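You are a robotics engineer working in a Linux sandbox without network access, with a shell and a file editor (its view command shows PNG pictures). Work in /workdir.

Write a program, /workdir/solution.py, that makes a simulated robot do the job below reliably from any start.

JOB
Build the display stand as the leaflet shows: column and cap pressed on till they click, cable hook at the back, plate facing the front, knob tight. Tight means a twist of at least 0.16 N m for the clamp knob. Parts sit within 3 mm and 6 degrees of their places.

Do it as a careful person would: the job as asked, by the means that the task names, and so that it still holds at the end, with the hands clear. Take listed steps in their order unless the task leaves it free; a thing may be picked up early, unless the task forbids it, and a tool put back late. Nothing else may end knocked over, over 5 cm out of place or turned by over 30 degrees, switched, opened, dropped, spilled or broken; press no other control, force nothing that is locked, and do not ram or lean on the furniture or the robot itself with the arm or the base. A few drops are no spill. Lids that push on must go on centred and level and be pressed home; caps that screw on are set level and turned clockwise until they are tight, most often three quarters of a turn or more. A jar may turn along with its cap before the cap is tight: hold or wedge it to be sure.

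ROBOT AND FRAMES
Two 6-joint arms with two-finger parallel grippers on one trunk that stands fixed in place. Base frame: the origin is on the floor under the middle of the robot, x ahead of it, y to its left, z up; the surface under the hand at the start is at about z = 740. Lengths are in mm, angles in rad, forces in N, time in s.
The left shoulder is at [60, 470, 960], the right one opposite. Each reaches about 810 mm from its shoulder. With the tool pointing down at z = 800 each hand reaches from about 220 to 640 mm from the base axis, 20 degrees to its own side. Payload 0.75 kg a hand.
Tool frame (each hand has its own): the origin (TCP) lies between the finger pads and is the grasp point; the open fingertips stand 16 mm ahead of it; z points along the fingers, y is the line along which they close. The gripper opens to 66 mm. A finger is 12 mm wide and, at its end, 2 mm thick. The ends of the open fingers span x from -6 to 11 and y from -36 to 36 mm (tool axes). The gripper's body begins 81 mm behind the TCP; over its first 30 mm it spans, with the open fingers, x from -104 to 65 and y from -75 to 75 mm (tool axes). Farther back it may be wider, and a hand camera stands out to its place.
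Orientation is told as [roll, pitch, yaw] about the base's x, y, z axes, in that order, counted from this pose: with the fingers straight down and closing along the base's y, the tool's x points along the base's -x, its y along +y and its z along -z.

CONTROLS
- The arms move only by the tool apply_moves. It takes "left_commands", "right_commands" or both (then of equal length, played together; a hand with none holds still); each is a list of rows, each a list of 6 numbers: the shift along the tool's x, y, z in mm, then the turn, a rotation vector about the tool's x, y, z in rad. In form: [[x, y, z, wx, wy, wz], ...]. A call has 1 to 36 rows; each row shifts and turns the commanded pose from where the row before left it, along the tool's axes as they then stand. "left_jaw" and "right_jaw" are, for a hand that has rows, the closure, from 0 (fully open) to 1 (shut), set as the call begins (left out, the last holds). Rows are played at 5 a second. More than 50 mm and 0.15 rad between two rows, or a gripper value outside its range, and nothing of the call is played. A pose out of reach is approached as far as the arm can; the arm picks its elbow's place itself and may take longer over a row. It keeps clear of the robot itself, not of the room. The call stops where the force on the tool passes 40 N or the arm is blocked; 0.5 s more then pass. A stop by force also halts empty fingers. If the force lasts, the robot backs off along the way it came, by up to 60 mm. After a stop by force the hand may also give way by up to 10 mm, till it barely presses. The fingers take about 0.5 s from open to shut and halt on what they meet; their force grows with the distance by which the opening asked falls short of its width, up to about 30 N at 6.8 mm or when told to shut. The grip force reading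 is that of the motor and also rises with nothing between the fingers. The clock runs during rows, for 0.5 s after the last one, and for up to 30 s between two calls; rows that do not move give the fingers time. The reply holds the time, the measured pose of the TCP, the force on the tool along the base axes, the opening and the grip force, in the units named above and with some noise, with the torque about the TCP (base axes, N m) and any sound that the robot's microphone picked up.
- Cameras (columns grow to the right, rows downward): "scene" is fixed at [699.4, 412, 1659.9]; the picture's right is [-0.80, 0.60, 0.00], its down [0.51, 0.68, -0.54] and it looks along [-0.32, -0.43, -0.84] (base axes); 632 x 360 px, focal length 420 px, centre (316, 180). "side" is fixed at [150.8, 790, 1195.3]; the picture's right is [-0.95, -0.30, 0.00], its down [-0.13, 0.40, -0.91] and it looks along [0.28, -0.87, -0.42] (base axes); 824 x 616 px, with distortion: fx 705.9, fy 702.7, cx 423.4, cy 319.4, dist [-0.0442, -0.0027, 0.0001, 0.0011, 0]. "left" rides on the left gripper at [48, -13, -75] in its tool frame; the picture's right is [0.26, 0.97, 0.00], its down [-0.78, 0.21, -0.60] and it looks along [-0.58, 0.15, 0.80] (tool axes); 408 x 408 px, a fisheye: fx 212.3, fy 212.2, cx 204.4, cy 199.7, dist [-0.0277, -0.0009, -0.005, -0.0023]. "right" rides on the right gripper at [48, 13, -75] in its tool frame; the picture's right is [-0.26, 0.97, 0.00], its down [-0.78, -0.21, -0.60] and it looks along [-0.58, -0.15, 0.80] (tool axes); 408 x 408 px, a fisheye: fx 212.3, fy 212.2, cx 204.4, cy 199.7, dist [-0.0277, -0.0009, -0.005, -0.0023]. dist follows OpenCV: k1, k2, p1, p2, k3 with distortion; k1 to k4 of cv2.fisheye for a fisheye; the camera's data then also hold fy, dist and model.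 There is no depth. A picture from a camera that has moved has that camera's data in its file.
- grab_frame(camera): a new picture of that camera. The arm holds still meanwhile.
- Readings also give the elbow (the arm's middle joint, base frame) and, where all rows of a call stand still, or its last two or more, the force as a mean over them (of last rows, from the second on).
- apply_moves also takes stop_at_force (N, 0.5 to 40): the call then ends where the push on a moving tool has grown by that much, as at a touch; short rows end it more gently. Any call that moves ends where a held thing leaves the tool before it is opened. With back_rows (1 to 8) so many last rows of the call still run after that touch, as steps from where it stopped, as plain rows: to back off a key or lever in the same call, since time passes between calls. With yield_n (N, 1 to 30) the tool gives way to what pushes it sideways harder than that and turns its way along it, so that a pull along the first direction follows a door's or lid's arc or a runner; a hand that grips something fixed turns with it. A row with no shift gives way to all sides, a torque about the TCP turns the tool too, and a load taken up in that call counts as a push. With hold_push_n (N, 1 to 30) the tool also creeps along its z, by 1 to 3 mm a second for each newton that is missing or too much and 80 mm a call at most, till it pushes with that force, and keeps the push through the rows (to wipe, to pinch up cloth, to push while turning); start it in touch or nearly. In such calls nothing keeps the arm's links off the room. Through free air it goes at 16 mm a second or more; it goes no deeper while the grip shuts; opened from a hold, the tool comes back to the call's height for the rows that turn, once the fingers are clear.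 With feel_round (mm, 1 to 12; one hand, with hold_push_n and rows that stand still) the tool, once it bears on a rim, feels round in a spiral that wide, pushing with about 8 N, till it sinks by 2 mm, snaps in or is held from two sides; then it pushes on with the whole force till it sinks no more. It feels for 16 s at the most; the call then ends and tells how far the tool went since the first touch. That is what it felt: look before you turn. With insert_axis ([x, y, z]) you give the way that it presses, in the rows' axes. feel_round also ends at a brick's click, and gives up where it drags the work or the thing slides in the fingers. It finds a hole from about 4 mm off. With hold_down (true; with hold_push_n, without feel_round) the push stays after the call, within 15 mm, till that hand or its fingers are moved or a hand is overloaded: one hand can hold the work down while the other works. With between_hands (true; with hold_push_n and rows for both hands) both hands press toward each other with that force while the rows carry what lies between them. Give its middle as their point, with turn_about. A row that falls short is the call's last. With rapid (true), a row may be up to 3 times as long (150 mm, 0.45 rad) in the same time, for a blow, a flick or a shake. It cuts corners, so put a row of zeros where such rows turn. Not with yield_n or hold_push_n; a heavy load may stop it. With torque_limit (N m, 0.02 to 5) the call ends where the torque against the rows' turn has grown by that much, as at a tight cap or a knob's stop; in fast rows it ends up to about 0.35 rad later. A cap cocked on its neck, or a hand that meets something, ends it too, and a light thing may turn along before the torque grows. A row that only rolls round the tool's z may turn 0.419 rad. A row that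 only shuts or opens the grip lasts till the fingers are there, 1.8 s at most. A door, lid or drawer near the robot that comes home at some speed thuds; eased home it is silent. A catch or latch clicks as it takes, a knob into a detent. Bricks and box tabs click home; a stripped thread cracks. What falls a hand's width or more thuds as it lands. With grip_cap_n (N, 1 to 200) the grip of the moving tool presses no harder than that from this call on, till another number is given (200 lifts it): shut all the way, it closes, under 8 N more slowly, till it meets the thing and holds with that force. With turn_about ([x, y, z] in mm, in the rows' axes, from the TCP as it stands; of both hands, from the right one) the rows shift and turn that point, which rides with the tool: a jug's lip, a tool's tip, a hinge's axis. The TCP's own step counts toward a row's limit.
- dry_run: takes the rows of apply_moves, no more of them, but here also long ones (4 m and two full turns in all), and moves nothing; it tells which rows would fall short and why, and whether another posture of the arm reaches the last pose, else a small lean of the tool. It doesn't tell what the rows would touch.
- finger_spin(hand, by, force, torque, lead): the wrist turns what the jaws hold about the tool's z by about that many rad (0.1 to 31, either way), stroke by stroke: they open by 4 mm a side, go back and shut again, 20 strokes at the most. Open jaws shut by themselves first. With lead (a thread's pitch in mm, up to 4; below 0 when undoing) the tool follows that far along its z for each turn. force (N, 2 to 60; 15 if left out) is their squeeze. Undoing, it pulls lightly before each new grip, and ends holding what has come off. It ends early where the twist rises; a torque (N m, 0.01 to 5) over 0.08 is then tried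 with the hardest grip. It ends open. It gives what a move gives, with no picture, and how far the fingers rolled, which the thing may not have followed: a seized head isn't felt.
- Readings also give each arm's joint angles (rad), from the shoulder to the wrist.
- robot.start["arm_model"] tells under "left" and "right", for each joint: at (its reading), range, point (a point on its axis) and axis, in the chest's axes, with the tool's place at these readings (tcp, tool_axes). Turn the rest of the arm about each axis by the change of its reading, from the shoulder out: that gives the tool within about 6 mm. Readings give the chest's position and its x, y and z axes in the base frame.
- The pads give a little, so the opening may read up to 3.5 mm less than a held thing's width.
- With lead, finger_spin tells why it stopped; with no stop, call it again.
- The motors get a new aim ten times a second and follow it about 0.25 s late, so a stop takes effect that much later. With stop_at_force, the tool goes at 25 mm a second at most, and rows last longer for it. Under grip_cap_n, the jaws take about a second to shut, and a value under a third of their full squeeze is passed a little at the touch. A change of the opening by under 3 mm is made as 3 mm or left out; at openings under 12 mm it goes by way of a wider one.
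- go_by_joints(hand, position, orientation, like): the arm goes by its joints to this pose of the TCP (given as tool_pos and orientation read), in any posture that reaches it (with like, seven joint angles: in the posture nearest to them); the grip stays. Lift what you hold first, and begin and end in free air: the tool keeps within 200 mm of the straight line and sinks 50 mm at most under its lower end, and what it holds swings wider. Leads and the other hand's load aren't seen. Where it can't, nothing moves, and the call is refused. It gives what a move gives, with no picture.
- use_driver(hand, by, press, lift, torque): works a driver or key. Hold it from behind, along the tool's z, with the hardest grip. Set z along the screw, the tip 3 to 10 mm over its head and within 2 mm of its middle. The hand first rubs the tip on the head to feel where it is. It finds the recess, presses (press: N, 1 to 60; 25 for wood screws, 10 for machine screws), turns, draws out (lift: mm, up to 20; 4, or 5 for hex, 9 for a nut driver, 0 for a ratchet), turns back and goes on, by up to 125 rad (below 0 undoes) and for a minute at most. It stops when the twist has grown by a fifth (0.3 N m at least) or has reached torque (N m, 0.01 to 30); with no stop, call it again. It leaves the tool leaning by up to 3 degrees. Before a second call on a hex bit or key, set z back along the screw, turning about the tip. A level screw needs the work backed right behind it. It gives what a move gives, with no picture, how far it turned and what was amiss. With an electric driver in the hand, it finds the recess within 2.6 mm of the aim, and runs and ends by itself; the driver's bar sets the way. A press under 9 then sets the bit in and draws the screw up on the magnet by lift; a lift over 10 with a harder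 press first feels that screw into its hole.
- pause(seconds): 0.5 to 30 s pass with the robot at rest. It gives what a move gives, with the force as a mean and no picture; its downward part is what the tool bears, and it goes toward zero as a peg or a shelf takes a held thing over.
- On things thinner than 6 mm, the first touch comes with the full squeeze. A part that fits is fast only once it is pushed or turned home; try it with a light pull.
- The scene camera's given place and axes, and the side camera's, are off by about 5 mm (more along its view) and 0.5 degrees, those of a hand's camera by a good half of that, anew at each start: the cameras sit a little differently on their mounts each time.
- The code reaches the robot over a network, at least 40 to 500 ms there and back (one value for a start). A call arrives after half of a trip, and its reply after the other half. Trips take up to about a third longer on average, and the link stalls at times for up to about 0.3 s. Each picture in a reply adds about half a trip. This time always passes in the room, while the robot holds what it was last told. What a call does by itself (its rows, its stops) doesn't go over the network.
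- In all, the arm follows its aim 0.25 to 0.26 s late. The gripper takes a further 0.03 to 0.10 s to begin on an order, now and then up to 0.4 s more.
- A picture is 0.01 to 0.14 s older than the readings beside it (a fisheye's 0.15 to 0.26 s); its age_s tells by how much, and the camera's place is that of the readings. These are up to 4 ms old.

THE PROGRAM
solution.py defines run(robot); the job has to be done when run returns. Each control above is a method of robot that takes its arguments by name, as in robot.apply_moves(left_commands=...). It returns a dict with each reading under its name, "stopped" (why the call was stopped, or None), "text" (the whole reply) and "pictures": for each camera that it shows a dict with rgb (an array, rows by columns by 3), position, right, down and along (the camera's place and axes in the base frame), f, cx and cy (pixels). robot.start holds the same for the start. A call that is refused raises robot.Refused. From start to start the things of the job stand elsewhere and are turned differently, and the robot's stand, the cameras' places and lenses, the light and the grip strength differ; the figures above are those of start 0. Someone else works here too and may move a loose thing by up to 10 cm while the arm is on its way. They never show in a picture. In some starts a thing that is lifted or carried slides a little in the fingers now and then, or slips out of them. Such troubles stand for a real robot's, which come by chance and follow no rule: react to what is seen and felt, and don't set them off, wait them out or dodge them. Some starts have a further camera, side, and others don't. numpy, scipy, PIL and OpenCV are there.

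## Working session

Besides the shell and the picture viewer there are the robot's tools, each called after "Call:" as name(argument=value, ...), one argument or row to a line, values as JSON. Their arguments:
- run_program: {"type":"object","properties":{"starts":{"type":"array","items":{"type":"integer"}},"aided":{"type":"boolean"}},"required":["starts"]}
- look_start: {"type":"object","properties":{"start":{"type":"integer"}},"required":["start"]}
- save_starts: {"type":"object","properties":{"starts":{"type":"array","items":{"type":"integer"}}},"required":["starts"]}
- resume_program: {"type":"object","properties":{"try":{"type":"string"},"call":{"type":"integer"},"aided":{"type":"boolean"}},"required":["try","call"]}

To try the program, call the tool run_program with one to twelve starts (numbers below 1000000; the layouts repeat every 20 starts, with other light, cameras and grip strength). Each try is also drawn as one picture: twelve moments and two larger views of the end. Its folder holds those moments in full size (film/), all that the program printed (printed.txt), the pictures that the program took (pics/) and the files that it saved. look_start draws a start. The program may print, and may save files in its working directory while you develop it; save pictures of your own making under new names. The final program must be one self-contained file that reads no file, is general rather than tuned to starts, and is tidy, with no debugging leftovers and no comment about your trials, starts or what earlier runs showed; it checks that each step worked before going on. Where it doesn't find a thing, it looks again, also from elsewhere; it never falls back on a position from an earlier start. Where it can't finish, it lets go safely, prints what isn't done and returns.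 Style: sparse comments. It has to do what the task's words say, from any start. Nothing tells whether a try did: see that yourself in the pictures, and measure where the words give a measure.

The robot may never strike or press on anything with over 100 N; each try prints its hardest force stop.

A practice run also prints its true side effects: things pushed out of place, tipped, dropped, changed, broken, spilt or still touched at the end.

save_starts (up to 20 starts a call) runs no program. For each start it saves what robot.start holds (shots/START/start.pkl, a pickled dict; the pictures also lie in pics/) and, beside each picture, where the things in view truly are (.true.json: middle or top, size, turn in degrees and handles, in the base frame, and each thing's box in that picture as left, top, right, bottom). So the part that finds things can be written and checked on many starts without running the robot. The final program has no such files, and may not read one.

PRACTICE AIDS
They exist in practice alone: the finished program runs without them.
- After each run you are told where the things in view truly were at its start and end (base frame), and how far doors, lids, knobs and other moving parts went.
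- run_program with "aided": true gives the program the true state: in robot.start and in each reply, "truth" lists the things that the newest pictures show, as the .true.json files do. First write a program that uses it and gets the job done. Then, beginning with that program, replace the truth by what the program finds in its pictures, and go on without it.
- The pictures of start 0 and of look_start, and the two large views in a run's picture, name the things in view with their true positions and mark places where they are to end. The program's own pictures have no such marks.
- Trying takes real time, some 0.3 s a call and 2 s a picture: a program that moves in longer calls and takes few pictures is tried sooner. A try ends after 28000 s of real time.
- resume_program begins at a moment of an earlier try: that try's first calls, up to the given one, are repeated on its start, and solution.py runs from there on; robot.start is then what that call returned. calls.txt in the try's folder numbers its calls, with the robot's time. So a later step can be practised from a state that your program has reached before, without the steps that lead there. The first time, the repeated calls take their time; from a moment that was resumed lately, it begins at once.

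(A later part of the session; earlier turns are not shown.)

```bash
cd /workdir; cat src/find.py
```

```text
# Finding things by their colours and outlines

TINT = {"board": "light", "foot": "dark", "boot": "dark", "cap": "dark", "arm": "dark", "spacer": "grey",
        "column": "pale", "clip": "red", "knob": "red", "plate": "blue", "washer": "gold"}
BAND = 12.0
ON_PEG = {"plate": pose([0, 0, 38.7], ry(0.055)), "washer": pose(8 * UP)}
LYING_LOOSE = spread_of([5, 5, 4], [0.1, 0.1, 0.08])
# How far a part may shift unnoticed
ON_GROUND, IN_HAND = spread_of([3, 3, 2], [0.02, 0.02, 0.06]), spread_of([2.5, 0.3, 2.5], [0.015, 0.06, 0.015])
PEGS = {"plate": block(-5, 5, -5, 5, 0, 60), "washer": block(-5, 5, -5, 5, 0, 8)}
WALL = block(-700, 700, 570, 700, -10, 700)
CELL = 3.0
MERIT = np.array([0.6, 0.2, 0.2])
RANDOM = np.random.default_rng(0)


def soft(x):
    return 0.5 + 0.5 * np.tanh(x / 2)


def tint_maps(image):
    """How far each pixel has each tint, judged against the green mat."""
    r, g, b = np.moveaxis(cv2.GaussianBlur(image, (0, 0), 0.8) + 4, -1, 0)
    ratios = np.log(np.stack([r / g, b / g, (r + g + b) / 3], -1))
    mat = ratios[(ratios[..., 0] < -0.16) & (ratios[..., 1] < -0.08) & (ratios[..., 2] > 4)]
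    mat = np.median(mat, 0) if len(mat) > 1500 else np.float32([-0.28, -0.22, 4.75])
    warm, cold, bright = np.moveaxis(ratios - mat, -1, 0)
    maps = {"green": soft((0.17 - warm) / 0.04) * soft((0.15 - cold) / 0.04),
            "red": soft((warm - 0.68) / 0.06) * soft((cold + 0.35) / 0.06),
            "blue": soft((cold - 0.2) / 0.03) * soft((cold - warm + 0.1) / 0.04),
            "gold": soft((-0.16 - cold) / 0.04) * soft((warm - 0.18) / 0.03) * soft((0.75 - warm) / 0.06)}
    plain = np.clip(1 - sum(maps.values()), 0, 1)
    for name, share in (("dark", -bright), ("grey", 0.3 - bright), ("pale", bright + 0.3), ("light", bright - 0.1)):
        maps[name] = plain * soft(share / 0.09)
    maps["grey"] += maps["green"] * soft((-0.25 - bright) / 0.07)
    return maps


def edge_field(image):
    """The strength of the edges from 0 to 1, as a vector at twice the angle of their normals."""
    smooth = cv2.GaussianBlur(image, (0, 0), 0.7)
    gy, gx = np.gradient(smooth, axis=(0, 1))
    field = cv2.GaussianBlur(np.stack([(gx * gx - gy * gy).mean(-1), 2 * (gx * gy).mean(-1)], -1), (0, 0), 0.7)
    return field / (norm(field) + (2.5 + 0.06 * smooth.mean(-1)) ** 2)[..., None]


class Scan:
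    """A view prepared for searching, with the gripper and the given things blanked out."""

    def __init__(self, view, known=()):
        self.view = view
        height, width = view.rgb.shape[:2]
        uv = np.stack(np.meshgrid(np.arange(1.5, width, 4), np.arange(1.5, height, 4)), -1)
        hidden = view.hidden(900 * view.rays(uv.reshape(-1, 2)), [(t.shape, t.where()) for t in known])
        hidden = cv2.resize(hidden.reshape(uv.shape[:2]).astype(np.float32), (width, height))
        self.clear = (hidden < 0.15).astype(np.float32)
        self.tints, self.field = tint_maps(view.image), edge_field(view.image) * self.clear[..., None]
        self.ready = {}

    def maps(self, kind):
        if kind not in self.ready:
            own = self.tints[TINT[kind]]
            dark = self.tints["dark"]
            other = {"board": self.tints["green"], "column": dark, "spacer": 1 - dark}.get(kind, 1 - own)
            colours = [np.where(self.clear, own, 0.5), np.where(self.clear, other, 0.6)]
            self.ready = {kind: np.dstack([self.field, *colours]).astype(np.float32)}
        return self.ready[kind]

    def at(self, points, image):
        """The image's values at points of the room, and how well these are seen."""
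        P = apply(inv(self.view.node.T), points)
        uv = self.view.project(P)
        weight = self.view.sample(uv, self.clear) * self.view.inside(uv) * np.minimum(350 / norm(P), 1.2) ** 2
        return self.view.sample(uv, image), weight

    def sees(self, kind, T):
        weight = self.at(apply(T, SPOTS[kind]), self.clear)[1]
        return weight.mean() * np.mean(weight > 0)


class Look:
    """How a kind of thing looks in one scan at about the pose T: its edges, and spots in and around it."""

    def __init__(self, scan, kind, T):
        self.view, self.maps = scan.view, scan.maps(kind)
        X = inv(self.view.node.T) @ T
        shape, eye = SHAPES[kind], inv(X)[:3, 3]
        p, t, m, weight, contour = shape.outline(eye, max(1, len(shape.axis) // 220))
        n = self.view.linearise(X, p, t, m)[1]
        self.normals = np.c_[n[:, 0] ** 2 - n[:, 1] ** 2, 2 * n[:, 0] * n[:, 1]] * (weight / weight.sum())[:, None]
        inside = SPOTS[kind][~shape.blocked(SPOTS[kind] + 1.5 * unit(eye - SPOTS[kind]), eye)]
        around = (p + 3 * norm(eye - p)[:, None] / self.view.f[0] * m)[contour]
        around = around[~shape.blocked(around + 700 * unit(around - eye), eye)]
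        if kind == "column":
            inside, around = inside[inside[:, 2] > BAND + 2], inside[inside[:, 2] < BAND - 1]
        if kind == "board":
            out, depth = unit(m * [1, 1, 0]), np.resize([4, 8, 14, 22], (len(p), 1))
            inside, around = p - depth * out, p + 0.8 * depth * out
        self.points = np.c_[np.r_[p, inside, around], np.ones(len(p) + len(inside) + len(around))].T.astype(np.float32)
        self.ends = len(p), len(p) + len(inside)

    def rate(self, T):
        """For each of the poses T, how well the edges, the colours inside and those around agree, from 0 to 1."""
        P = (inv(self.view.node.T) @ T)[:, :3].astype(np.float32) @ self.points
        edges, inside, around = np.split(self.view.sample(self.view.project(P.swapaxes(1, 2)), self.maps), self.ends, 1)
        colours = [part.sum(1) / max(part.shape[1], 1) for part in (inside[..., 2], around[..., 3])]
        along = edges[..., 0] * self.normals[:, 0] + edges[..., 1] * self.normals[:, 1]
        return np.stack([along.clip(0, None).sum(1), *colours], -1)


class Pattern:
    """The looks of a kind of thing in those scans that show it best."""

    def __init__(self, scans, kind, T, most=4):
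        weights = np.array([scan.sees(kind, T) + 1e-6 for scan in scans])
        chosen = np.argsort(-weights)[:most]
        self.looks, self.weights = [Look(scans[i], kind, T) for i in chosen], weights[chosen]

    def rate(self, T):
        return np.average([look.rate(T) for look in self.looks], 0, self.weights)

    def improve(self, guess, count=400, rounds=12, mix=MERIT):
        """Draws ever closer samples round a pose, given with its covariance. Returns the best pose and its merit."""
        T, spread = guess
        mean, stiffness = np.zeros(6), np.linalg.inv(spread)
        for _ in range(rounds):
            d = mean + RANDOM.normal(size=(count, 6)) @ np.linalg.cholesky(spread).T
            merit = self.rate(moved(T, d)) @ mix - 0.002 * dot(d @ stiffness, d)
            order = np.argsort(-merit)[:count // 14]
            mean, spread = d[order].mean(0), 0.75 * np.cov(d[order].T) + 0.25 * spread
        return moved(T, d[order[0]]), merit[order[0]]


def surface_spots(kind):
    points = SHAPES[kind].skin(4 if kind != "board" else 100)
    points = RANDOM.permutation(points[np.abs(SHAPES[kind].distance(points)) < 0.3])
    return np.r_[points[:110], points[points[:, 2] < BAND][:40 * (kind == "column")]]


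SPOTS = {kind: surface_spots(kind) for kind in SHAPES}


def scout(sight, kind, scan, tries=1):
    """Gives a sight the pose that a wide search finds as its hint."""
    guess, camera = sight.guess(), sight.view.node
    covariance = 2 * camera.belief.covariance(guess) + np.diag(spread_of(0.3, 0.003) ** 2)
    pattern = Pattern([scan], kind, camera.T @ guess.T)
    found = [pattern.improve((camera.T @ guess.T, covariance)) for _ in range(tries)]
    sight.hint = inv(camera.T) @ max(found, key=lambda f: f[1])[0]


def slipped(scan, part, before):
    """The likeliest poses in the hand of a part that may have swung round or slid between the pads."""
    hand, found = part.parent.where(), []
    A = adjoint(inv(before) @ pose(PAD))
    covariance = A @ np.diag(spread_of([7, 0.3, 7], [0.01, 0.08, 0.01]) ** 2) @ A.T
    mix = MERIT * [1, 0, 0] if part.kind == "column" else MERIT
    for T in hand @ pose(PAD, ry(np.arange(-1.2, 1.21, 0.2))) @ pose(-PAD) @ before:
        pattern = Pattern([scan], part.kind, T)
        T, merit = pattern.improve((T, covariance), 300, 6, mix)
        if part.kind == "column":
            lengthwise = backed(T, np.arange(-100, 100, 0.7))
            T = lengthwise[(pattern.rate(lengthwise) @ mix).argmax()]
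            T, merit = pattern.improve((T, covariance / 9), 100, 3, mix)
        found.append((T, merit))
    yield from (inv(hand) @ T for T, _ in sorted(found, key=lambda f: -f[1])[:3])


def loose(T, point, sigma):
    """The pose T, with the covariance of shifts along the room's axes and turns about a point of the thing."""
    A = adjoint(inv(T) @ pose(apply(T, point)))
    return T, A @ np.diag(np.square(sigma)) @ A.T


class Border(Sight):
    """A sight of the board that, while it seeks far and wide, heeds only steps from cream to green."""

    def __init__(self, scan, board, others):
        super().__init__(scan.view, board.shape, board.place, others)
        self.contrast = (scan.tints["green"] - scan.tints["light"]).astype(np.float32)

    def search(self, uv, n, spread):
        if spread < 3:
            return super().search(uv, n, spread)
        s = np.arange(-2.5 * spread - 2, 2.5 * spread + 2.1)
        side = self.view.sample(uv[:, None] + s[:, None] * n[:, None], self.contrast)
        step, s = ((side[:, 4:] - side[:, :-4]).clip(0, 2) / 2) ** 2, s[2:-2]
        k = (step * np.exp(-0.5 * (s / (1.5 * spread)) ** 2)).argmax(1)
        return s[k], step[np.arange(len(k)), k]


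def mean_at(image, points, R):
    """For each cell of a plan view, the mean of its values at the points, turned by R round that cell."""
    cells = np.round((points @ R.T)[:, :2] / CELL).astype(int)
    half = np.abs(cells).max()
    kernel = np.zeros((2 * half + 1,) * 2, np.float32)
    np.add.at(kernel, tuple((cells + half).T), 1 / len(cells))
    return cv2.filter2D(image.astype(np.float32), -1, kernel)


def wedge(x, half_width):
    s, profile = Shape(), ((0, -8), (175, 262), (330, 262), (330, -8))
    s.solid([[x - back, y, z] for y in (-half_width, half_width) for back, z in profile])
    return s.done()


def usual_rests(kind):
    return [ON_PEG[kind]] if kind in ON_PEG else RESTS[kind][:1 + (kind == "column")]


def all_rests(kind):
    return usual_rests(kind)[:kind in ON_PEG] + RESTS[kind]


class Scene(Room):
    """What is known of the things on the table."""

    def __init__(self, belief):
        super().__init__()
        self.belief = belief
        in_front = pose([470, -60, BOARD_TOP], rz(np.pi))
        self.board = Thing(belief, "board", in_front, spread_of([70, 70, 0.3], [0.001, 0.001, 0.06]))
        self.things.append(self.board)

    def furnish(self):
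        """Marks the leaflets behind the board and the wall beside it as things to keep clear of."""
        self.fixtures += [(shape, self.board.T) for shape in (wedge(-168, 285), wedge(-330, 700), WALL)]

    def parts(self, kind):
        return [t for t in self.things if t.kind == kind]

    def sight(self, view, thing):
        return Sight(view, thing.shape, thing.place, [t for t in self.things if t is not thing])

    def lose(self, thing):
        self.things.remove(thing)
        thing.forget()

    def ground(self, p):
        height = np.full(p.shape[:-1], TABLE)
        for thing, top in [(self.board, BOARD_TOP)] + [(foot, BOARD_TOP + FOOT_TOP) for foot in self.parts("foot")]:
            height[thing.shape.distance(apply(inv(thing.T), lift(p[..., :2], top - 4))) < 0] = top
        return height

    def level(self, thing):
        """Where a part seems to lie flat on level ground, takes that for certain."""
        points = apply(thing.T, SKINS[thing.kind])
        under = np.full(1, BOARD_TOP) if thing.kind == "foot" else self.ground(points)
        for rest in RESTS[thing.kind]:
            turn = Rotation.align_vectors([UP], [thing.T[:3, :3] @ rest[2, :3]])[0]
            middle = apply(thing.T, MIDDLES[thing.kind])
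            height = under[0] + apply(rest, MIDDLES[thing.kind])[2]
            flat = pose(lift(middle[:2], height), turn.as_matrix()) @ pose(-middle) @ thing.T
            if np.ptp(under) == 0 and turn.magnitude() < 0.07 and norm(flat[:3, 3] - thing.T[:3, 3]) < 4:
                upright = pose(MIDDLES[thing.kind], rest[:3, :3].T)
                sigma = spread_of([99, 99, 0.3], [0.003, 0.003, 9])
                self.belief.update([Tie(lambda: thing.guess() @ upright, flat @ upright, sigma)], (1, 1))
                return

    def on_table(self, p):
        x, y, _ = np.moveaxis(apply(inv(self.board.T), p), -1, 0)
        return (-290 < x) & (x < 190) & (abs(y) < 560) & ((x > -160) | (abs(y) > 230))

    def anchor(self, view):
        """Ties a view to the board, however far off its camera is read."""
        scan = Scan(view)
        sight = Border(scan, self.board, self.things[1:])
        spreads = (20, 18, 16, 12, 10, 8, 6, 4, 3, 2, 1.5, 1, 1)
        if self.belief.sigma(sight.guess())[:3].max() > 25:
            scout(sight, "board", scan, 3)
            spreads = (0, 0) + spreads
        return bool(self.belief.absorb([sight], spreads, 0.6))

    def refit(self, view, thing):
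        """Fits a thing that may have shifted, with all that is on it. Returns the share of its edges that are seen."""
        before, scan, own = self.belief.save(), Scan(view), self.sight(view, thing)
        own.measure(own.guess().T, 1, True)
        best, expected = (0.0, 0.0, before), own.count
        further = ((T, 1) for T in slipped(scan, thing, thing.T)) if thing.parent else [(thing.T, 3)]
        for T, scale in itertools.chain([(thing.T, 0.25), (thing.T, 1)], further):
            self.belief.restore(before)
            thing.T = T
            sigma, pivot = (IN_HAND, PAD) if thing.parent else (ON_GROUND, apply(thing.T, MIDDLES[thing.kind]))
            thing.loosen(scale * sigma * spread_of(1, min(1, 100 / thing.shape.reach)), inv(thing.T) @ pose(pivot))
            own = self.sight(view, thing)
            sights = [own] + [self.sight(view, t) for t in self.things if t is not thing and t.root() is thing]
            if scale >= 1:
                scout(own, thing.kind, scan)
            good = self.belief.absorb(sights, HINTED if scale >= 1 else FINE)
            own.score *= min(1, own.count / (0.6 * expected + 1))
            merit = sum(s.support - 0.2 * s.count for s in good)
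            if merit > 1.1 * best[0]:
                best = merit, max(s.score for s in good), self.belief.save()
            if scale >= 1 and best[1] > 0.55:
                break
        self.belief.restore(best[2])
        if best[1] and not thing.parent:
            self.level(thing)
        return best[1]

    def choose_fit(self, view, thing, poses):
        """Rests a thing at that one of the poses which the view bears out best. Returns whether it is seen at all."""
        sight, before, first, merits = self.sight(view, thing), self.belief.save(), thing.rest, []
        for thing.T in poses:
            sight.measure(sight.guess().T, 1.5, True)
            merits.append(sight.support - 0.3 * sight.count)
        thing.rest_at(poses[np.argmax(merits)])
        if self.belief.absorb([sight], least=0.36):
            colour = Look(Scan(view), thing.kind, thing.where()).rate(thing.where()[None])[0, 1]
            if sight.score + colour > 0.95 + 0.2 * (thing.T[2, 3] > poses[0][2, 3] + 20):
                thing.rest = thing.T
                return True
        self.belief.restore(before)
        thing.rest = first
        return False

    def plan_view(self, scans, tint, height):
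        """A grid this high over the ground, and the edges and the tint that the scans agree on there."""
        grid = np.stack(np.meshgrid(np.arange(-310, 211, CELL), np.arange(-580, 581, CELL), indexing="ij"), -1)
        points = apply(self.board.T, lift(grid, 0))
        points[..., 2] = ndimage.gaussian_filter(self.ground(points), 15 / CELL) + height
        seen = [scan.at(points, np.dstack([norm(scan.field), scan.tints[tint]])) for scan in scans]
        total = sum(weight for _, weight in seen)[..., None] + 0.5
        edges, own = np.moveaxis(sum(value * weight[..., None] for value, weight in seen) / total, -1, 0)
        return points, edges - ndimage.gaussian_filter(edges, 7 / CELL), own

    def guesses(self, scans, kind, rest, count):
        """Rough poses in which a kind of part may be lying in a given way."""
        shape, eye = SHAPES[kind], apply(inv(rest), 3000 * UP)
        p, _, m, _, contour = shape.outline(eye)
        rim, around = apply(rest, p), apply(rest, (p + 7 * m)[contour])
        hull = planes_of(apply(rest, shape.points)[:, :2])
        around = around[(around[:, :2] @ hull[:, :2].T + hull[:, 2]).max(1) > 0]
        top = apply(rest, SKINS[kind][~shape.blocked(SKINS[kind] + unit(eye), eye)])
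        height = np.percentile(rim[:, 2], 70)
        rim = rim[np.abs(rim[:, 2] - height) < 12]
        across = (rim - rim.mean(0))[:, :2] @ np.linalg.eigh(np.cov(rim[:, :2].T))[1][:, 0]
        tint, weight = TINT[kind], 0.2 if kind == "column" else 0.4
        if kind == "column" and height > 100:
            tint, top = "dark", 0.6 * top
        points, edges, own = self.plan_view(scans, tint, height)
        period = 2 * np.pi / (TURNS[kind] if abs(rest[2, 2]) > 0.99 else 1)
        turns = rz(np.linspace(0, period, int(period * norm(rim[:, :2]).max() / 6) + 1, endpoint=False))
        merit = np.array([np.minimum(mean_at(edges, rim[across > 0], R), mean_at(edges, rim[across <= 0], R))
                          + weight * (mean_at(own, top, R) - (1 + (tint == "gold")) * mean_at(own, around, R))
                          for R in turns]) * self.on_table(points)
        window = 1 + int(len(turns) / period / 2), 9, 9
        peaks = np.argwhere((merit > 0.04) & (merit == ndimage.maximum_filter(merit, window, mode="wrap")))
        return [pose(points[i, j] - height * UP, self.board.T[:3, :3] @ turns[k]) @ rest
                for k, i, j in peaks[np.argsort(-merit[tuple(peaks.T)])][:count]]

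    def polish(self, scans, kind, T, share, rounds):
        sigma = share * LYING_LOOSE * spread_of(1, min(1, 60 / SHAPES[kind].reach))
        return Pattern(scans, kind, T).improve(loose(T, MIDDLES[kind], sigma), 140, rounds)

    def add(self, kind, T, views):
        """Adds a part near the pose T and fits it to the views. Returns it, and the share of its edges seen."""
        thing = Thing(self.belief, kind, pose(apply(T, MIDDLES[kind])), spread_of(3, 0.08))
        thing.become(thing.guess() @ (inv(thing.T) @ T), np.zeros(6))
        sights = [self.sight(view, thing) for view in views]
        self.belief.update(sights)
        self.things.append(thing)
        return thing, sum(s.support for s in sights) / (sum(s.count for s in sights) + 15)

    def overlaps(self, kind, T):
        return any((t.shape.distance(apply(inv(t.where()) @ T, SPOTS[kind])) < -1).mean() > 0.04
                   or norm(apply(T, MIDDLES[kind]) - apply(t.where(), MIDDLES[t.kind])) < 20 for t in self.things[1:])

    def find(self, kinds, views, rests, on_foot=False):
        """Adds one part of each of the listed kinds that the views show. Returns the kinds still missing."""
        scans = [Scan(view, [t for t in self.things[1:] if not (on_foot and t.kind == "foot")]) for view in views]
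        candidates = []
        for kind in dict.fromkeys(kinds):
            count = kinds.count(kind)
            rough = [self.polish(scans, kind, T, 0.6, 1)
                     for rest in rests(kind) for T in self.guesses(scans, kind, rest, 5 + count)]
            for T, _ in sorted(rough, key=lambda r: -r[1])[:1 + count]:
                candidates.append((kind, *self.polish(scans, kind, self.polish(scans, kind, T, 1, 4)[0], 0.4, 4)))
        missing = list(kinds)
        for kind, T, merit in sorted(candidates, key=lambda c: -c[2]):
            if kind in missing and merit > 0.47 and not self.overlaps(kind, T):
                saved = self.belief.save()
                thing, share = self.add(kind, T, views)
                if merit + share > 1.0:
                    missing.remove(kind)
                    self.level(thing)
                    if kind in PEGS and abs(thing.T[2, 3] - BOARD_TOP - ON_PEG[kind][2, 3]) < 5:
                        self.fixtures.append((PEGS[kind], pose(lift(thing.T[:2, 3], BOARD_TOP))))
                else:
                    self.lose(thing)
                    self.belief.restore(saved)
        return missing
```

```bash
cd /workdir; cat src/plan.py
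```

```text
# Choosing grasps and places

APPROACH, LIFT, HOVER = 60.0, 45.0, 15.0
STAGING = 1.5
SLACK = 12.0
# The plate creeps along as the knob is turned, so it starts this far the other way
PLATE_LEAD = 0.17
# How far a part tips forward on its post
SAG = {"arm": 0.025, "plate": 0.04}
RINGS = {"boot": 19.8, "clip": 14.0, "spacer": 35.0, "arm": 34.2}

# Where the pads go: point, width there, number of directions, extra cost
HOLDS = {
    "foot": [((0, 0, 32), 29, 4, 0)],
    "column": [((0, 0, z), 36, 4, cost) for z, cost in ((172, 0), (145, 0.1), (118, 0.1), (95, 0.3), (45, 0.8))],
    "boot": [((0, 0, 11), 53, 4, 0)],
    "clip": [((0, 0, 9.5), 47, 2, 0)],
    "spacer": [((0, 0, 21), 45, 4, 0)],
    "arm": [((38, 0, 20), 26, 2, 0), ((0, 0, 20), 49, 2, 0.2)],
    "washer": [((0, 0, z), 26, 12, cost) for z, cost in ((1.5, 0), (3, 0.35), (7.5, 0.9))],
    "plate": [((0, 0, 17), 26, 2, 0), ((-4, 0, 20), 26, 2, 0.3)],
    "cap": [((0, 0, 12), 37, 4, 0), ((0, 0, 9), 37, 4, 0.3)],
    "knob": [((0, 0, 12), 31.5, 12, 0)],
}


class OutOfReach(Trouble):
    """No grasp was found."""


def turns_of(kind):
    return pose(R=rz(np.arange(TURNS[kind]) * 2 * np.pi / TURNS[kind]))


def tilt(tools):
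    return np.pi - lean(tools)


class Grasps:
    """Tool poses in a part's frame. Those of one family differ only by a turn that leaves the part the same."""

    def __init__(self, kind, tool, width, cost, family, least):
        self.kind, self.tool, self.least = kind, np.array(tool), least
        self.width, self.cost = np.broadcast_to(width, len(tool)), np.broadcast_to(cost, len(tool))
        self.family = np.unique(family, axis=0, return_inverse=True)[1].ravel()

    def best_of_family(self, cost):
        least = [cost[..., self.family == f].min(-1) for f in range(self.family.max() + 1)]
        return np.stack(least, -1)[..., self.family]

    def gaps(self, tools, obstacles, chosen):
        """The open hand's distance from obstacles, for a row of poses for each of the chosen grasps."""
        gap = np.zeros(tools.shape[:2])
        for width in np.unique(self.width[chosen]):
            k = chosen & (self.width == width)
            gap[k] = empty_hand(width + SLACK).gap(tools[k].reshape(-1, 4, 4), obstacles, 8).reshape(k.sum(), -1)
        return gap


@functools.cache
def all_grasps(kind):
    rows = []
    for index, (point, width, count, cost) in enumerate(HOLDS[kind]):
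        for angle, k in itertools.product(np.radians(np.arange(-180, 180, 7.5)), range(count)):
            tool = aim(point, 2 * np.pi * k / count, angle) @ pose(-PAD * [kind != "knob", 1, 1])
            rows.append((tool, width, cost + 0.3 * (angle < -0.01), (index, angle, k * (TURNS[kind] == 1))))
    grasps = Grasps(kind, *zip(*rows), 0.8)
    way_in = backed(grasps.tool[:, None], np.array([0, 15, 30, 45]))
    fits = grasps.gaps(way_in, [(SHAPES[kind], pose())], np.ones(len(rows), bool)).min(1) > 1
    return Grasps(kind, *zip(*itertools.compress(rows, fits)), 0.8)


def present_grasp(arm):
    kind = arm.held.kind
    return Grasps(kind, turns_of(kind) @ inv(arm.held.T), round(arm.width + 1.5), 0.0, [0] * TURNS[kind], -1.5)


class Step:
    """The place of one part: on a post of its base, whose tip it meets at the height entry over its seat."""

    def __init__(self, kind, base, seat, tip, fall, before):
        self.kind, self.base, self.entry, self.fall = kind, base, tip - seat[2], fall
        self.seat = pose(seat, rz(PLATE_LEAD * (kind == "plate")))
        self.rest = self.seat @ pose(R=ry(SAG.get(kind, 0.0)))
        self.on_foot = next((s.on_foot for s in before if s.kind == base), pose()) @ self.seat
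        self.stand = [(SHAPES["foot"], pose()), (FLOOR, pose(-BOARD_TOP * UP))]
        self.stand += [(SHAPES[s.kind], s.on_foot) for s in before]
        self.part, self.fast, self.maybe_on = None, False, False
        self.regrasps = self.searches = self.pushes = 0

    def detour(self):
        """The cost of putting the part down to take it anew."""
        return STAGING * (1 + self.regrasps)

    @functools.lru_cache(40)
    def fit(self, grasps):
        """For each grasp: how ill it suits this step, and how low over the seat the hand can bring the part."""
        heights = np.linspace(self.entry + HOVER, 0, int(self.entry / 6) + 4)
        tools = raised(self.on_foot @ grasps.tool[:, None], heights)
        angle = tilt(grasps.tool)
        steepest = {"knob": 0.1, "column": 2.0}.get(self.kind, 1.2)
        free = grasps.gaps(tools, self.stand, angle < steepest) > grasps.least + 2
        reached = np.cumprod(free, 1).sum(1)
        low = heights[np.maximum(reached - 1, 0)]
        cost = 0.008 * np.clip(low - 50, 0, None) + 3 * (low > 88) + 3 * np.clip(angle - 1, 0, None)
        return np.where((low <= self.fall) & (angle < steepest), cost, np.inf), low


# The leaflet: part, base, seat on the base, height of the post's tip, and how far the part may be let slide
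LEAFLET = (("column", "foot", (0, 0, FOOT_TOP), STUB_TOP, 0),
           ("boot", "column", (0, 0, 0), COLUMN_LENGTH, 165),
           ("clip", "column", (0, 0, 19.8), COLUMN_LENGTH, 145),
           ("spacer", "column", (0, 0, 33.8), COLUMN_LENGTH, 130),
           ("spacer", "column", (0, 0, 68.8), COLUMN_LENGTH, 95),
           ("arm", "column", (0, 0, 103.8), COLUMN_LENGTH, 40),
           ("washer", "arm", (STUD_X, 0, 34.2), STUD_TOP, 25),
           ("plate", "arm", (STUD_X, 0, 39.2), STUD_TOP, 15),
           ("cap", "column", (0, 0, COLUMN_LENGTH - CAP_PLUG), COLUMN_LENGTH, 0),
           ("knob", "arm", (STUD_X, 0, 65.4), STUD_TOP, 0))


def make_steps():
    steps = []
    for entry in LEAFLET:
        steps.append(Step(*entry, list(steps)))
    return steps


# Drawn by its stub, the foot rolls like a cart whose axle lies this far ahead of the stub.
AXLE = 132.0


def trail(F, directions, lengths, step=10.0):
    """The poses of the foot as its stub is drawn along straight lines."""
    poses, yaw = [], heading(F)
    for gone in np.arange(step, lengths.max() + 1, step):
        yaw = yaw - (gone <= lengths) * np.sin(directions - yaw) * step / AXLE
        poses.append(pose(F[..., :3, 3] + np.minimum(gone, lengths)[:, None] * rz(directions)[..., 0], rz(yaw)))
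    return np.stack(poses, 1)


class Planner:
    """Rates grasps for both arms: costs come in arrays whose last two axes run over the arms and the grasps."""

    def __init__(self, scene, arms):
        self.scene, self.arms = scene, arms
        self.tried = []

    def costs(self, grasps, tools, usable, obstacles=None):
        """The cost of running through a row of tool poses for each grasp: strain, and the risk of touching things."""
        usable = np.broadcast_to(usable, tools.shape[:-3])
        costs = np.full((len(self.arms),) + usable.shape, np.inf)
        for cost, arm in zip(costs, self.arms):
            q = arm.solve(tools[usable], arm.solve(tools[usable][:, :1]))
            jump = np.abs(np.diff(q, axis=1)).max((1, 2), initial=0) > 0.9
            cost[usable] = strain(q, grasps.least < 0).max(1) + 2 * jump + 0.25 * tilt(tools[usable][:, 0]) ** 2
            if obstacles:
                fore = arm.links(q)[0]
                cost[usable] += np.where(FOREARM_CLOUD.gap(fore[:, -2], obstacles, 8) < 5, np.inf, 0)
        if obstacles:
            gap = grasps.gaps(tools, obstacles, np.isfinite(costs).any(0)).min(1)
            costs += np.where(gap < grasps.least, np.inf, 0.012 * (8 - gap) ** 2)
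        return np.moveaxis(costs, 0, -2)

    def take(self, grasps, T, obstacles=None):
        """The cost of picking a part up from the poses T, or of putting it down there."""
        G = T[..., None, :, :] @ grasps.tool
        ways = [backed(G, APPROACH), backed(G, APPROACH / 2), G, raised(G, LIFT)] if obstacles else [G]
        lever = norm((apply(G, PAD) - apply(T, MIDDLES[grasps.kind])[..., None, :])[..., :2])
        steepest = 1.9 if grasps.kind == "column" else 1.1
        extra = grasps.cost + (lever / (40 if grasps.kind == "column" else 80)) ** 2
        return self.costs(grasps, np.stack(ways, -3), tilt(G) < steepest, obstacles) + extra[..., None, :]

    def seat(self, step, grasps, foot, obstacles=None):
        """The cost of bringing a part to its place on the stand."""
        fit, low = step.fit(grasps)
        heights = np.stack([low * 0 + step.entry + HOVER, low, (low + step.entry) / 2], 1)[:, :3 if obstacles else 1]
        tools = foot[..., None, None, :, :] @ raised(step.on_foot @ grasps.tool[:, None], heights)
        return fit + (5 if step.kind == "knob" else 1.5) * self.costs(grasps, tools, np.isfinite(fit), obstacles)

    def around_stand(self, part):
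        foot = self.scene.parts("foot")[0]
        return foot.T, self.scene.obstacles([part] + [t for t in self.scene.things if t.root() is foot])

    def spots(self, kind, obstacles, highest):
        """Poses in which a part could be put down on the board or the foot, clear of other things."""
        scene = self.scene
        points = apply(scene.board.T, lift(list(itertools.product(range(-120, 121, 20), range(-280, 281, 20))), 0))
        points[:, 2] = scene.ground(points)
        ring = points[:, None] + 32 * rz(np.arange(8) * np.pi / 4)[..., 0]
        room = np.min([shape.distance(apply(inv(T), points + 30 * UP)) for shape, T in obstacles], 0)
        points = points[(scene.ground(ring) == points[:, 2:]).all(1) & (room > 29) & (points[:, 2] <= highest)]
        S = []
        for rest in RESTS[kind]:
            yaws = np.arange(0, 2 * np.pi / (TURNS[kind] if abs(rest[2, 2]) > 0.99 else 1) - 0.01, np.pi / 8)
            S.append((pose(points[:, None], rz(yaws)) @ rest).reshape(-1, 4, 4))
        upright = np.concatenate([np.full(len(s), i == 0) for i, s in enumerate(S)])
        return np.concatenate(S), upright

    def staging(self, step, part, grasps, picking, keep_clear=()):
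        """The best spot to put a part down and take it anew: total cost, pose, and the costs of the first grasps."""
        kind, second = step.kind, all_grasps(step.kind)
        obstacles = self.scene.obstacles([part]) + list(keep_clear)
        onward = second.best_of_family(self.seat(step, second, *self.around_stand(part)))
        S, upright = self.spots(kind, obstacles, BOARD_TOP + FOOT_TOP * (not keep_clear))
        cloud = Cloud(SKINS[kind], 0.0)

        def rate(S, upright, obstacles=None):
            first = picking + grasps.best_of_family(self.take(grasps, S, obstacles))
            then = (self.take(second, S, obstacles) + onward).min((-2, -1))
            return first.min((-2, -1)) + np.minimum(then, 8 + 2 * lean(S)) + 0.5 * ~upright, first

        best = np.inf, None, picking + np.inf
        for chosen in (upright, ~upright):
            if best[0] < 8 or not chosen.any():
                break
            pool = np.flatnonzero(chosen)
            pool = self.scene.random.permutation(pool)[:900]
            pool = pool[cloud.gap(raised(S[pool], 12), obstacles, 12) > 7]
            rough = batched(lambda some: rate(S[some], upright[some])[0], pool)
            for _ in range(25):
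                if not len(pool) or rough.min() >= best[0]:
                    break
                k = pool[rough.argmin()]
                points = apply(S[k], SKINS[kind])
                if np.ptp(self.scene.ground(points)) == 0:
                    cost, first = rate(S[k], upright[k], obstacles)
                    best = min(best, (cost, S[k], first), key=lambda b: b[0])
                rough = np.where(pool == k, np.inf, rough + 0.3 * (norm(S[pool, :3, 3] - S[k, :3, 3]) < 30))
        return best

    def best(self, grasps, costs):
        """The cheapest grasp; those like one that has just been tried cost more."""
        repeats = np.zeros(costs.shape)
        for a, tool in self.tried:
            repeats[a] += norm(difference(tool, grasps.tool)[:, 3:]) < 0.3
        a, g = np.unravel_index((costs + 0.4 * repeats ** 2).argmin(), costs.shape)
        if not np.isfinite(costs[a, g]):
            raise OutOfReach(f"neither hand can get at the {grasps.kind}")
        self.tried.append((a, grasps.tool[g]))
        return self.arms[a], grasps.tool[g], grasps.width[g]

    def choose_pick(self, step, part, keep_clear=()):
        """The arm, the tool's pose in the part's frame and the width for taking a part up."""
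        grasps = all_grasps(part.kind)
        picking = self.take(grasps, part.T, self.scene.obstacles([part]))
        total = picking + grasps.best_of_family(self.seat(step, grasps, *self.around_stand(part)))
        if keep_clear or total.min() > picking.min() + step.detour() + 0.5:
            cost, _, first = self.staging(step, part, grasps, picking, keep_clear)
            if keep_clear or cost + step.detour() < total.min():
                total = first
        return self.best(grasps, total)

    def choose_touch(self, part, tools, width):
        """The same for the easiest of some given tool poses."""
        grasps = Grasps(part.kind, tools, width, 0.0, range(len(tools)), 0.5)
        G = part.where() @ grasps.tool
        ways = backed(G[:, None], np.array([APPROACH, APPROACH / 2, 0]))
        return self.best(grasps, self.costs(grasps, ways, tilt(G) < 1.1, self.scene.obstacles([part])))

    def choose_rake(self, part):
        """For a ring that cannot be grasped where it lies: a pose for the fingertips in its bore, and a pull."""
        scene, grasps, cloud = self.scene, all_grasps(part.kind), Cloud(SKINS[part.kind], 0.0)
        obstacles, best = scene.obstacles([part]), (np.inf, None)
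        for way, length in itertools.product(rz(np.arange(16) * np.pi / 8)[..., 0], (35, 60, 90)):
            path = pose(np.outer(np.linspace(0, length, 10), way)) @ part.T
            gap, ground = cloud.gap(raised(path, 10), obstacles, 6), scene.ground(apply(path, SKINS[part.kind]))
            downhill = (np.diff(ground.max(1)) <= 0).all() and np.ptp(ground[-1]) == 0
            if downhill and gap.min() >= gap[0] - 1 and scene.on_table(path[-1, :3, 3]):
                end = raised(path[-1], ground[-1, 0] - part.T[2, 3])
                cost = self.take(grasps, end, obstacles).min() + length / 60
                best = min(best, (cost, length * way), key=lambda b: b[0])
        if best[1] is None:
            raise OutOfReach(f"the {part.kind} cannot be drawn to a better place")
        tools = [aim((RINGS[part.kind] - 8) * UP, yaw, slant) @ pose(-TIP)
                 for yaw in np.arange(24) * np.pi / 12 for slant in np.arange(0, 0.91, 0.075)]
        return *self.choose_touch(part, tools, 0)[:2], best[1]

    def choose_view(self, part, anew=False):
        """An arm and its joint readings for a clear, slanting view of a part; anew, from elsewhere than now."""
        scene, random, best = self.scene, self.scene.random, (np.inf, None, None)
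        spots, obstacles = apply(part.where(), SPOTS[part.kind]), scene.obstacles()
        middle = spots.mean(0)
        for arm in self.arms:
            x, y, _ = middle - shoulder(arm.name)
            G = aim(np.zeros(3), np.arctan2(y, x) + random.uniform(-1.4, 1.4, 150), random.uniform(-0.2, 0.6, 150))
            ray = G[:, :3, :3] @ arm.mount.T[:3, :3] @ unit([0, -0.3, 1])
            eyes = middle - random.uniform(150, 260, (150, 1)) * ray
            G[:, :3, 3] = eyes - G[:, :3, :3] @ arm.mount.T[:3, 3]
            q = arm.solve(G)
            costs = strain(q) + 0.2 * norm((q - arm.q) * [2, 2, 1, 1, 1, 0.5]) + norm(eyes - middle) / 200
            costs += 4 * np.clip(0.6 - norm(ray[:, :2]), 0, None)
            costs += 3 * anew * (norm(eyes - apply(arm.where(), arm.mount.T[:3, 3])) < 110)
            costs[scene.gap(arm, q, empty_hand(OPEN), obstacles) < 25] = np.inf
            for k in np.argsort(costs)[:20]:
                hidden = np.any([t.shape.blocked(apply(inv(t.where()), spots), apply(inv(t.where()), eyes[k]), -1)
                                 for t in scene.things[1:] if t is not part], 0)
                best = min(best, (costs[k] + 3 * hidden.mean(), arm, q[k]), key=lambda b: b[0])
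        if not np.isfinite(best[0]):
            raise Trouble(f"the {part.kind} cannot be looked at")
        return best[1:]

    def choose_seat(self, step, arm):
        """For the part in the hand: the cost, its pose on its base, and how low the hand can bring it."""
        grasps = present_grasp(arm)
        cost = self.seat(step, grasps, *self.around_stand(arm.held))[self.arms.index(arm)]
        k = cost.argmin()
        return cost[k], step.seat @ turns_of(step.kind)[k], step.fit(grasps)[1][k]

    def choose_spot(self, step, arm, keep_clear=()):
        """The cost of putting down the part in the hand, and its pose there."""
        grasps = present_grasp(arm)
        picking = np.array([[0 if a is arm else np.inf] for a in self.arms])
        cost, spot, _ = self.staging(step, arm.held, grasps, picking, keep_clear)
        if spot is None:
            return cost, None
        turn = self.take(grasps, spot, self.scene.obstacles())[self.arms.index(arm)].argmin()
        return cost, spot @ turns_of(step.kind)[turn]

    def foot_costs(self, steps, feet):
        """How hard the given steps would be with the foot at each of these poses."""
        total, taken = 0.0, []
        for step in steps:
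            grasps = all_grasps(step.kind)
            seating = batched(lambda some: grasps.best_of_family(self.seat(step, grasps, some)), feet)
            cost = seating.min((1, 2)) + STAGING + 1
            for part in [p for p in self.scene.parts(step.kind) if p.parent is None and p not in taken][:1]:
                taken.append(part)
                picking = self.take(grasps, part.T, self.scene.obstacles(taken))
                if np.isfinite(picking).any():
                    cost = np.minimum(cost, (picking - picking.min() + seating).min((1, 2)))
            total = total + np.minimum(cost, 20)
        return total

    def choose_drag(self, foot, steps):
        """The next pull that brings the foot within easy reach, and the parts in its way; None if it may stay."""
        scene, random = self.scene, self.scene.random
        first = trail(foot.T, random.uniform(-np.pi, np.pi, 2500), 10.0 * random.integers(2, 14, 2500))
        second = trail(first[:, -1], random.uniform(-np.pi, np.pi, 2500), 10.0 * random.integers(-8, 12, 2500).clip(0))
        paths = np.concatenate([np.broadcast_to(foot.T, (2500, 1, 4, 4)), first, second], 1)
        legs = norm(np.diff(paths[..., :3, 3][:, [0, first.shape[1], -1]], axis=1))
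        outline = SKINS["foot"][SKINS["foot"][:, 2] < 1]
        outline = lift(outline[ConvexHull(outline[:, :2]).vertices, :2], 10)
        board = scene.board.shape
        overhang = batched(lambda some: (np.abs(apply(some, outline) - board.centre) - board.half)[..., :2].max((2, 3)),
                           inv(scene.board.T) @ paths)
        stud = norm((apply(paths[:, -1], [STUD_X, 0, 0]) - shoulder("right"))[:, :2])
        chosen = np.flatnonzero((overhang.max(1) < max(45, overhang[0, 0] + 3)) & (stud < 560))
        cost = 0.006 * legs.sum(1) + 0.4 * (legs[:, 1] > 0) + 0.02 * overhang[:, -1].clip(0) + 0.9
        chosen = chosen[np.argsort(cost[chosen])][:400]
        costs = self.foot_costs(steps, np.concatenate([foot.T[None], paths[chosen, -1]]))
        best = costs[0], None
        cloud = Cloud(SKINS["foot"][np.abs(SKINS["foot"][:, 2] - 10) < 4.5], 0.0)
        grasps = all_grasps("foot")
        parts = [t for t in scene.things[1:] if t.root() is not foot]
        for total, k in sorted(zip(costs[1:] + cost[chosen], chosen))[:150]:
            if total >= best[0]:
                break
            gaps = [cloud.gap(paths[k], [o], 10) for o in scene.fixtures + [(t.shape, t.T) for t in parts]]
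            hits = [(gap < min(7, gap[0] - 1)).any() for gap in gaps]
            blockers = list(itertools.compress(parts, hits[len(scene.fixtures):]))
            total += (STAGING + 1) * len(blockers)
            if total < best[0] and not any(hits[:len(scene.fixtures)]):
                path = paths[k, :int(legs[k, 0] / 10 + 1.5)]
                G = path[None, [0, len(path) // 2, -1]] @ grasps.tool[:, None]
                tools = np.concatenate([backed(G[:, :1], APPROACH), G], 1)
                obstacles = scene.obstacles([foot] + blockers)
                pulling = self.costs(grasps, tools, tilt(grasps.tool) < 1.1, obstacles) + grasps.cost
                a, g = np.unravel_index(pulling.argmin(), pulling.shape)
                if total + pulling.min() < best[0]:
                    best = total + pulling.min(), (self.arms[a], grasps.tool[g], path, blockers, paths[k])
        return best[1]
```

```bash
cd /workdir; cat src/work.py
```

```text
# Looking at things and handling them

PARK = (290, 340, 1020, 0, 0)
LOOKOUTS = np.array([(420, 40, 1010, 0.7, 0.15), (360, 110, 1010, 0.5, -0.2), (530, 180, 1010, 0, 0.2),
                     (530, 330, 1010, -0.6, -0.2), (380, 280, 1010, 0.9, -0.1), PARK])
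# Parts that are easy to tell come first
SEARCH_ORDER = (["foot"], ["arm", "plate", "knob", "clip", "boot", "cap"], ["washer", "spacer", "spacer", "column"])


class Missing(Trouble):
    def __init__(self, thing):
        super().__init__(f"the {thing.kind} is not where it was")
        self.thing = thing


def posture(arm, x, outward, z, yaw, slant):
    side = SIDE[arm.name]
    return inverse(arm.name, aim([x, -side * outward, z], side * yaw, slant))


class Worker:
    def __init__(self, robot):
        self.robot, self.belief, self.sounds = robot, Belief(), []
        self.scene = Scene(self.belief)
        self.arms = [Arm(robot, self.belief, name, self.sounds) for name in SIDE]
        self.planner = Planner(self.scene, self.arms)
        self.views, self.mishaps = [], 0
        for arm, partner in itertools.permutations(self.arms):
            arm.partner = partner

    def park(self, arm):
        if norm(arm.q - posture(arm, *PARK)) > 0.1:
            self.scene.travel(arm, posture(arm, *PARK))

    def go(self, arm, q, opening=None):
        self.park(arm.partner)
        self.scene.travel(arm, q, opening)

    def shoot(self, arm, keep=False):
        while self.views and not keep:
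            self.views.pop().node.forget()
        for thing in self.scene.things:
            if thing.rest is not None:
                thing.fade(thing.rest, PLAY[thing.kind], 0.85)
        self.views.append(arm.picture())
        self.views[-1].screens = bodies(arm.partner)
        return self.views[-1]

    def look(self, arm, *doubtful):
        """Fits the estimates to a new picture. The doubtful things may have shifted, and have to be seen."""
        scene, view = self.scene, self.shoot(arm)
        self.belief.absorb([scene.sight(view, t) for t in scene.things if t.root() not in doubtful])
        for thing in [thing for thing in doubtful if scene.refit(view, thing) < 0.36]:
            raise Missing(thing)
        return view

    def search(self, groups, rests):
        """Looks over the table, and then again from elsewhere, till a part of each listed kind is found."""
        scene, views = self.scene, []
        for lap in range(2):
            for arm, lookout in itertools.product(self.arms, LOOKOUTS):
                q = posture(arm, *lookout + lap * scene.random.uniform(-1, 1, 5) * [50, 50, 30, 0.5, 0.15])
                room = scene.gap(arm, q[None], hand_cloud(OPEN, arm.held), scene.obstacles())
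                if np.isfinite(strain(q)) and room > 20:
                    self.go(arm, q, None if arm.held else OPEN)
                    if scene.anchor(self.shoot(arm, bool(views))):
                        views.append(self.views[-1])
            for on_foot in (False, True) if views else ():
                groups = [scene.find(kinds, views, rests, on_foot) for kinds in groups if kinds]
                if not any(groups):
                    return
                rests = all_rests

    def reach(self, arm, part, tool, width):
        """Brings the fingers to a pose in a part's frame, checking on the way that the part is still there."""
        planned = part.where() @ tool
        self.go(arm, arm.solve(backed(planned, APPROACH)), min(width + SLACK, OPEN) if width else 0)
        self.look(arm, part.root())
        if norm(difference(planned, part.where() @ tool) * spread_of(1, 50)) > 15:
            raise Trouble(f"the {part.kind} has shifted")
        arm.straight(backed(part.where() @ tool, 22), 12)
        self.look(arm, part.root())
        arm.settle(backed(part.where() @ tool, 22), 2.5)
        arm.straight(part.where() @ tool, 6, learn=False)

    def grasp(self, arm, part, tool, width):
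        self.reach(arm, part, tool, width)
        small = part.kind in ("washer", "plate", "knob")
        if arm.settle(part.where() @ tool, 1.8 - 0.3 * small, tries=3 + 4 * small) > 4.5 - 2 * small:
            raise Trouble(f"the fingers did not get round the {part.kind}")
        arm.grip(0)
        if not width - 5 < arm.width < width + 4:
            raise Trouble(f"the fingers did not shut on the {part.kind}")

    def pick(self, arm, part, tool, width):
        self.grasp(arm, part, tool, width)
        part.hand_to(arm, np.zeros(6))
        part.loosen(spread_of(1.2, 0.03), tool @ pose(PAD))
        arm.held, arm.held_width = part, arm.width
        self.mishaps, self.planner.tried = 0, []
        centred = spread_of([99, 0.4, 99], [0.02, 9, 0.02 if TURNS[part.kind] < 12 else 9])
        self.belief.update([Tie(lambda: part.guess() @ tool @ pose(PAD), pose(PAD), centred)], (1, 1))
        arm.straight(raised(arm.where(), LIFT), 8)
        self.look(arm, part)

    def check_hold(self, arm, planned, *doubtful):
        self.look(arm, arm.held, *doubtful)
        if norm(difference(planned, arm.held.T) * spread_of(0.7, 100)) > 16:
            raise Trouble(f"the {arm.held.kind} has shifted in the fingers")

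    def put(self, arm, spot):
        part = arm.held
        self.go(arm, arm.solve(raised(spot, LIFT) @ inv(part.T)))
        with contextlib.suppress(Missing if self.mishaps > 1 else ()):
            self.check_hold(arm, part.T)
        arm.straight(raised(spot, 6) @ inv(part.T))
        if arm.settle(raised(spot, 6) @ inv(part.T), 3) > 10 + 5 * self.mishaps:
            raise Trouble(f"the {part.kind} did not come down where it should")
        arm.straight(raised(spot, -1.5) @ inv(part.T), 2, learn=False)
        part.hand_to(None, spread_of(1, 0.02))
        self.scene.level(part)
        self.let_go(arm)

    def let_go(self, arm):
        arm.held = None
        arm.relax()
        arm.grip(min(arm.width + SLACK + 2, OPEN))
        self.scene.withdraw(arm)

    def rake(self, arm, part, tool, pull):
        """Draws a ring along by the shut fingertips in its bore."""
        self.reach(arm, part, tool, 0)
        G = part.where() @ tool
        arm.settle(G, 2, TIP)
        for beyond in (14, 0):
            arm.straight(pose(pull + beyond * unit(pull)) @ G, 5, learn=False)
        part.become(pose(pull) @ part.T, spread_of([4, 4, 3], [0.05, 0.05, 0.15]))
        self.scene.withdraw(arm)
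        self.look(arm, part)

    def drag(self, arm, foot, tool, path):
        """Slides the foot by its stub."""
        self.grasp(arm, foot, tool, HOLDS["foot"][0][1])
        path = foot.T @ inv(path[0]) @ path
        poses, force = np.concatenate([line(a, b, 3) for a, b in zip(path @ tool, path[1:] @ tool)]), 4.0
        for _ in range(30):
            here = arm.where()[:3, 3]
            k = norm(poses[:, :3, 3] - here).argmin()
            G = poses[min(k + 5, len(poses) - 1)]
            pull = force * unit((G[:3, 3] - here) * [1, 1, 0])
            if k >= len(poses) - 2 or force > 30 or arm.exert(G, [pull] * 2, PAD):
                break
            force += 0.25 * np.clip(norm(G[:3, 3] - here) - norm(arm.where()[:3, 3] - here) - 2, -8, 12)
        arm.relax()
        T = arm.where() @ inv(tool)
        foot.become(pose(lift(T[:2, 3], BOARD_TOP), rz(heading(T))), spread_of([3, 3, 0.3], [0.003, 0.003, 0.08]))
        self.scene.board.loosen(spread_of([1.5, 1.5, 0], [0, 0, 0.005]))
        self.let_go(arm)
        self.look(arm, foot)

    def recover(self, trouble):
        """Frees the hands after a trouble, and forgets what has turned out wrong."""
        self.mishaps += 1
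        for arm in self.arms:
            if arm.held:
                arm.play([arm.command] * 3, check=False)
            if arm.lost_hold():
                self.scene.lose(arm.held)
                arm.held = None
            if self.scene.gap(arm, arm.q[None], hand_cloud(arm.width, arm.held), self.scene.obstacles()) < 12:
                self.scene.withdraw(arm) if arm.held else self.let_go(arm)
        if isinstance(trouble, Missing) and not trouble.thing.parent:
            self.find_again(trouble.thing)

    def find_again(self, thing):
        """Searches for a thing that has been moved; what is on it goes with it."""
        scene = self.scene
        if not any(arm.held for arm in self.arms):
            arm, q = self.planner.choose_view(thing)
            self.go(arm, q, OPEN)
            with contextlib.suppress(Missing):
                return self.look(arm, thing)
        family = [t for t in scene.things if t.root() is thing]
        scene.things = [t for t in scene.things if t not in family]
        known = scene.parts(thing.kind)
        try:
            self.search([[thing.kind]], all_rests)
        finally:
            found = [t for t in scene.parts(thing.kind) if t not in known]
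            scene.things += family
        if found:
            thing.become(found[0].guess(), np.zeros(6))
            scene.lose(found[0])
        elif thing.kind != "foot":
            scene.lose(thing)

    def persist(self, advance, tries):
        """Works on, recovering from each trouble, till advance reports that it is through."""
        last = None
        for _ in range(tries):
            try:
                if last:
                    trouble, last = last, None
                    self.recover(trouble)
                if advance():
                    return
            except Trouble as trouble:
                print(f"Trouble: {trouble}.")
                last = trouble
        raise Defeat(last or "it did not work after many tries")
```

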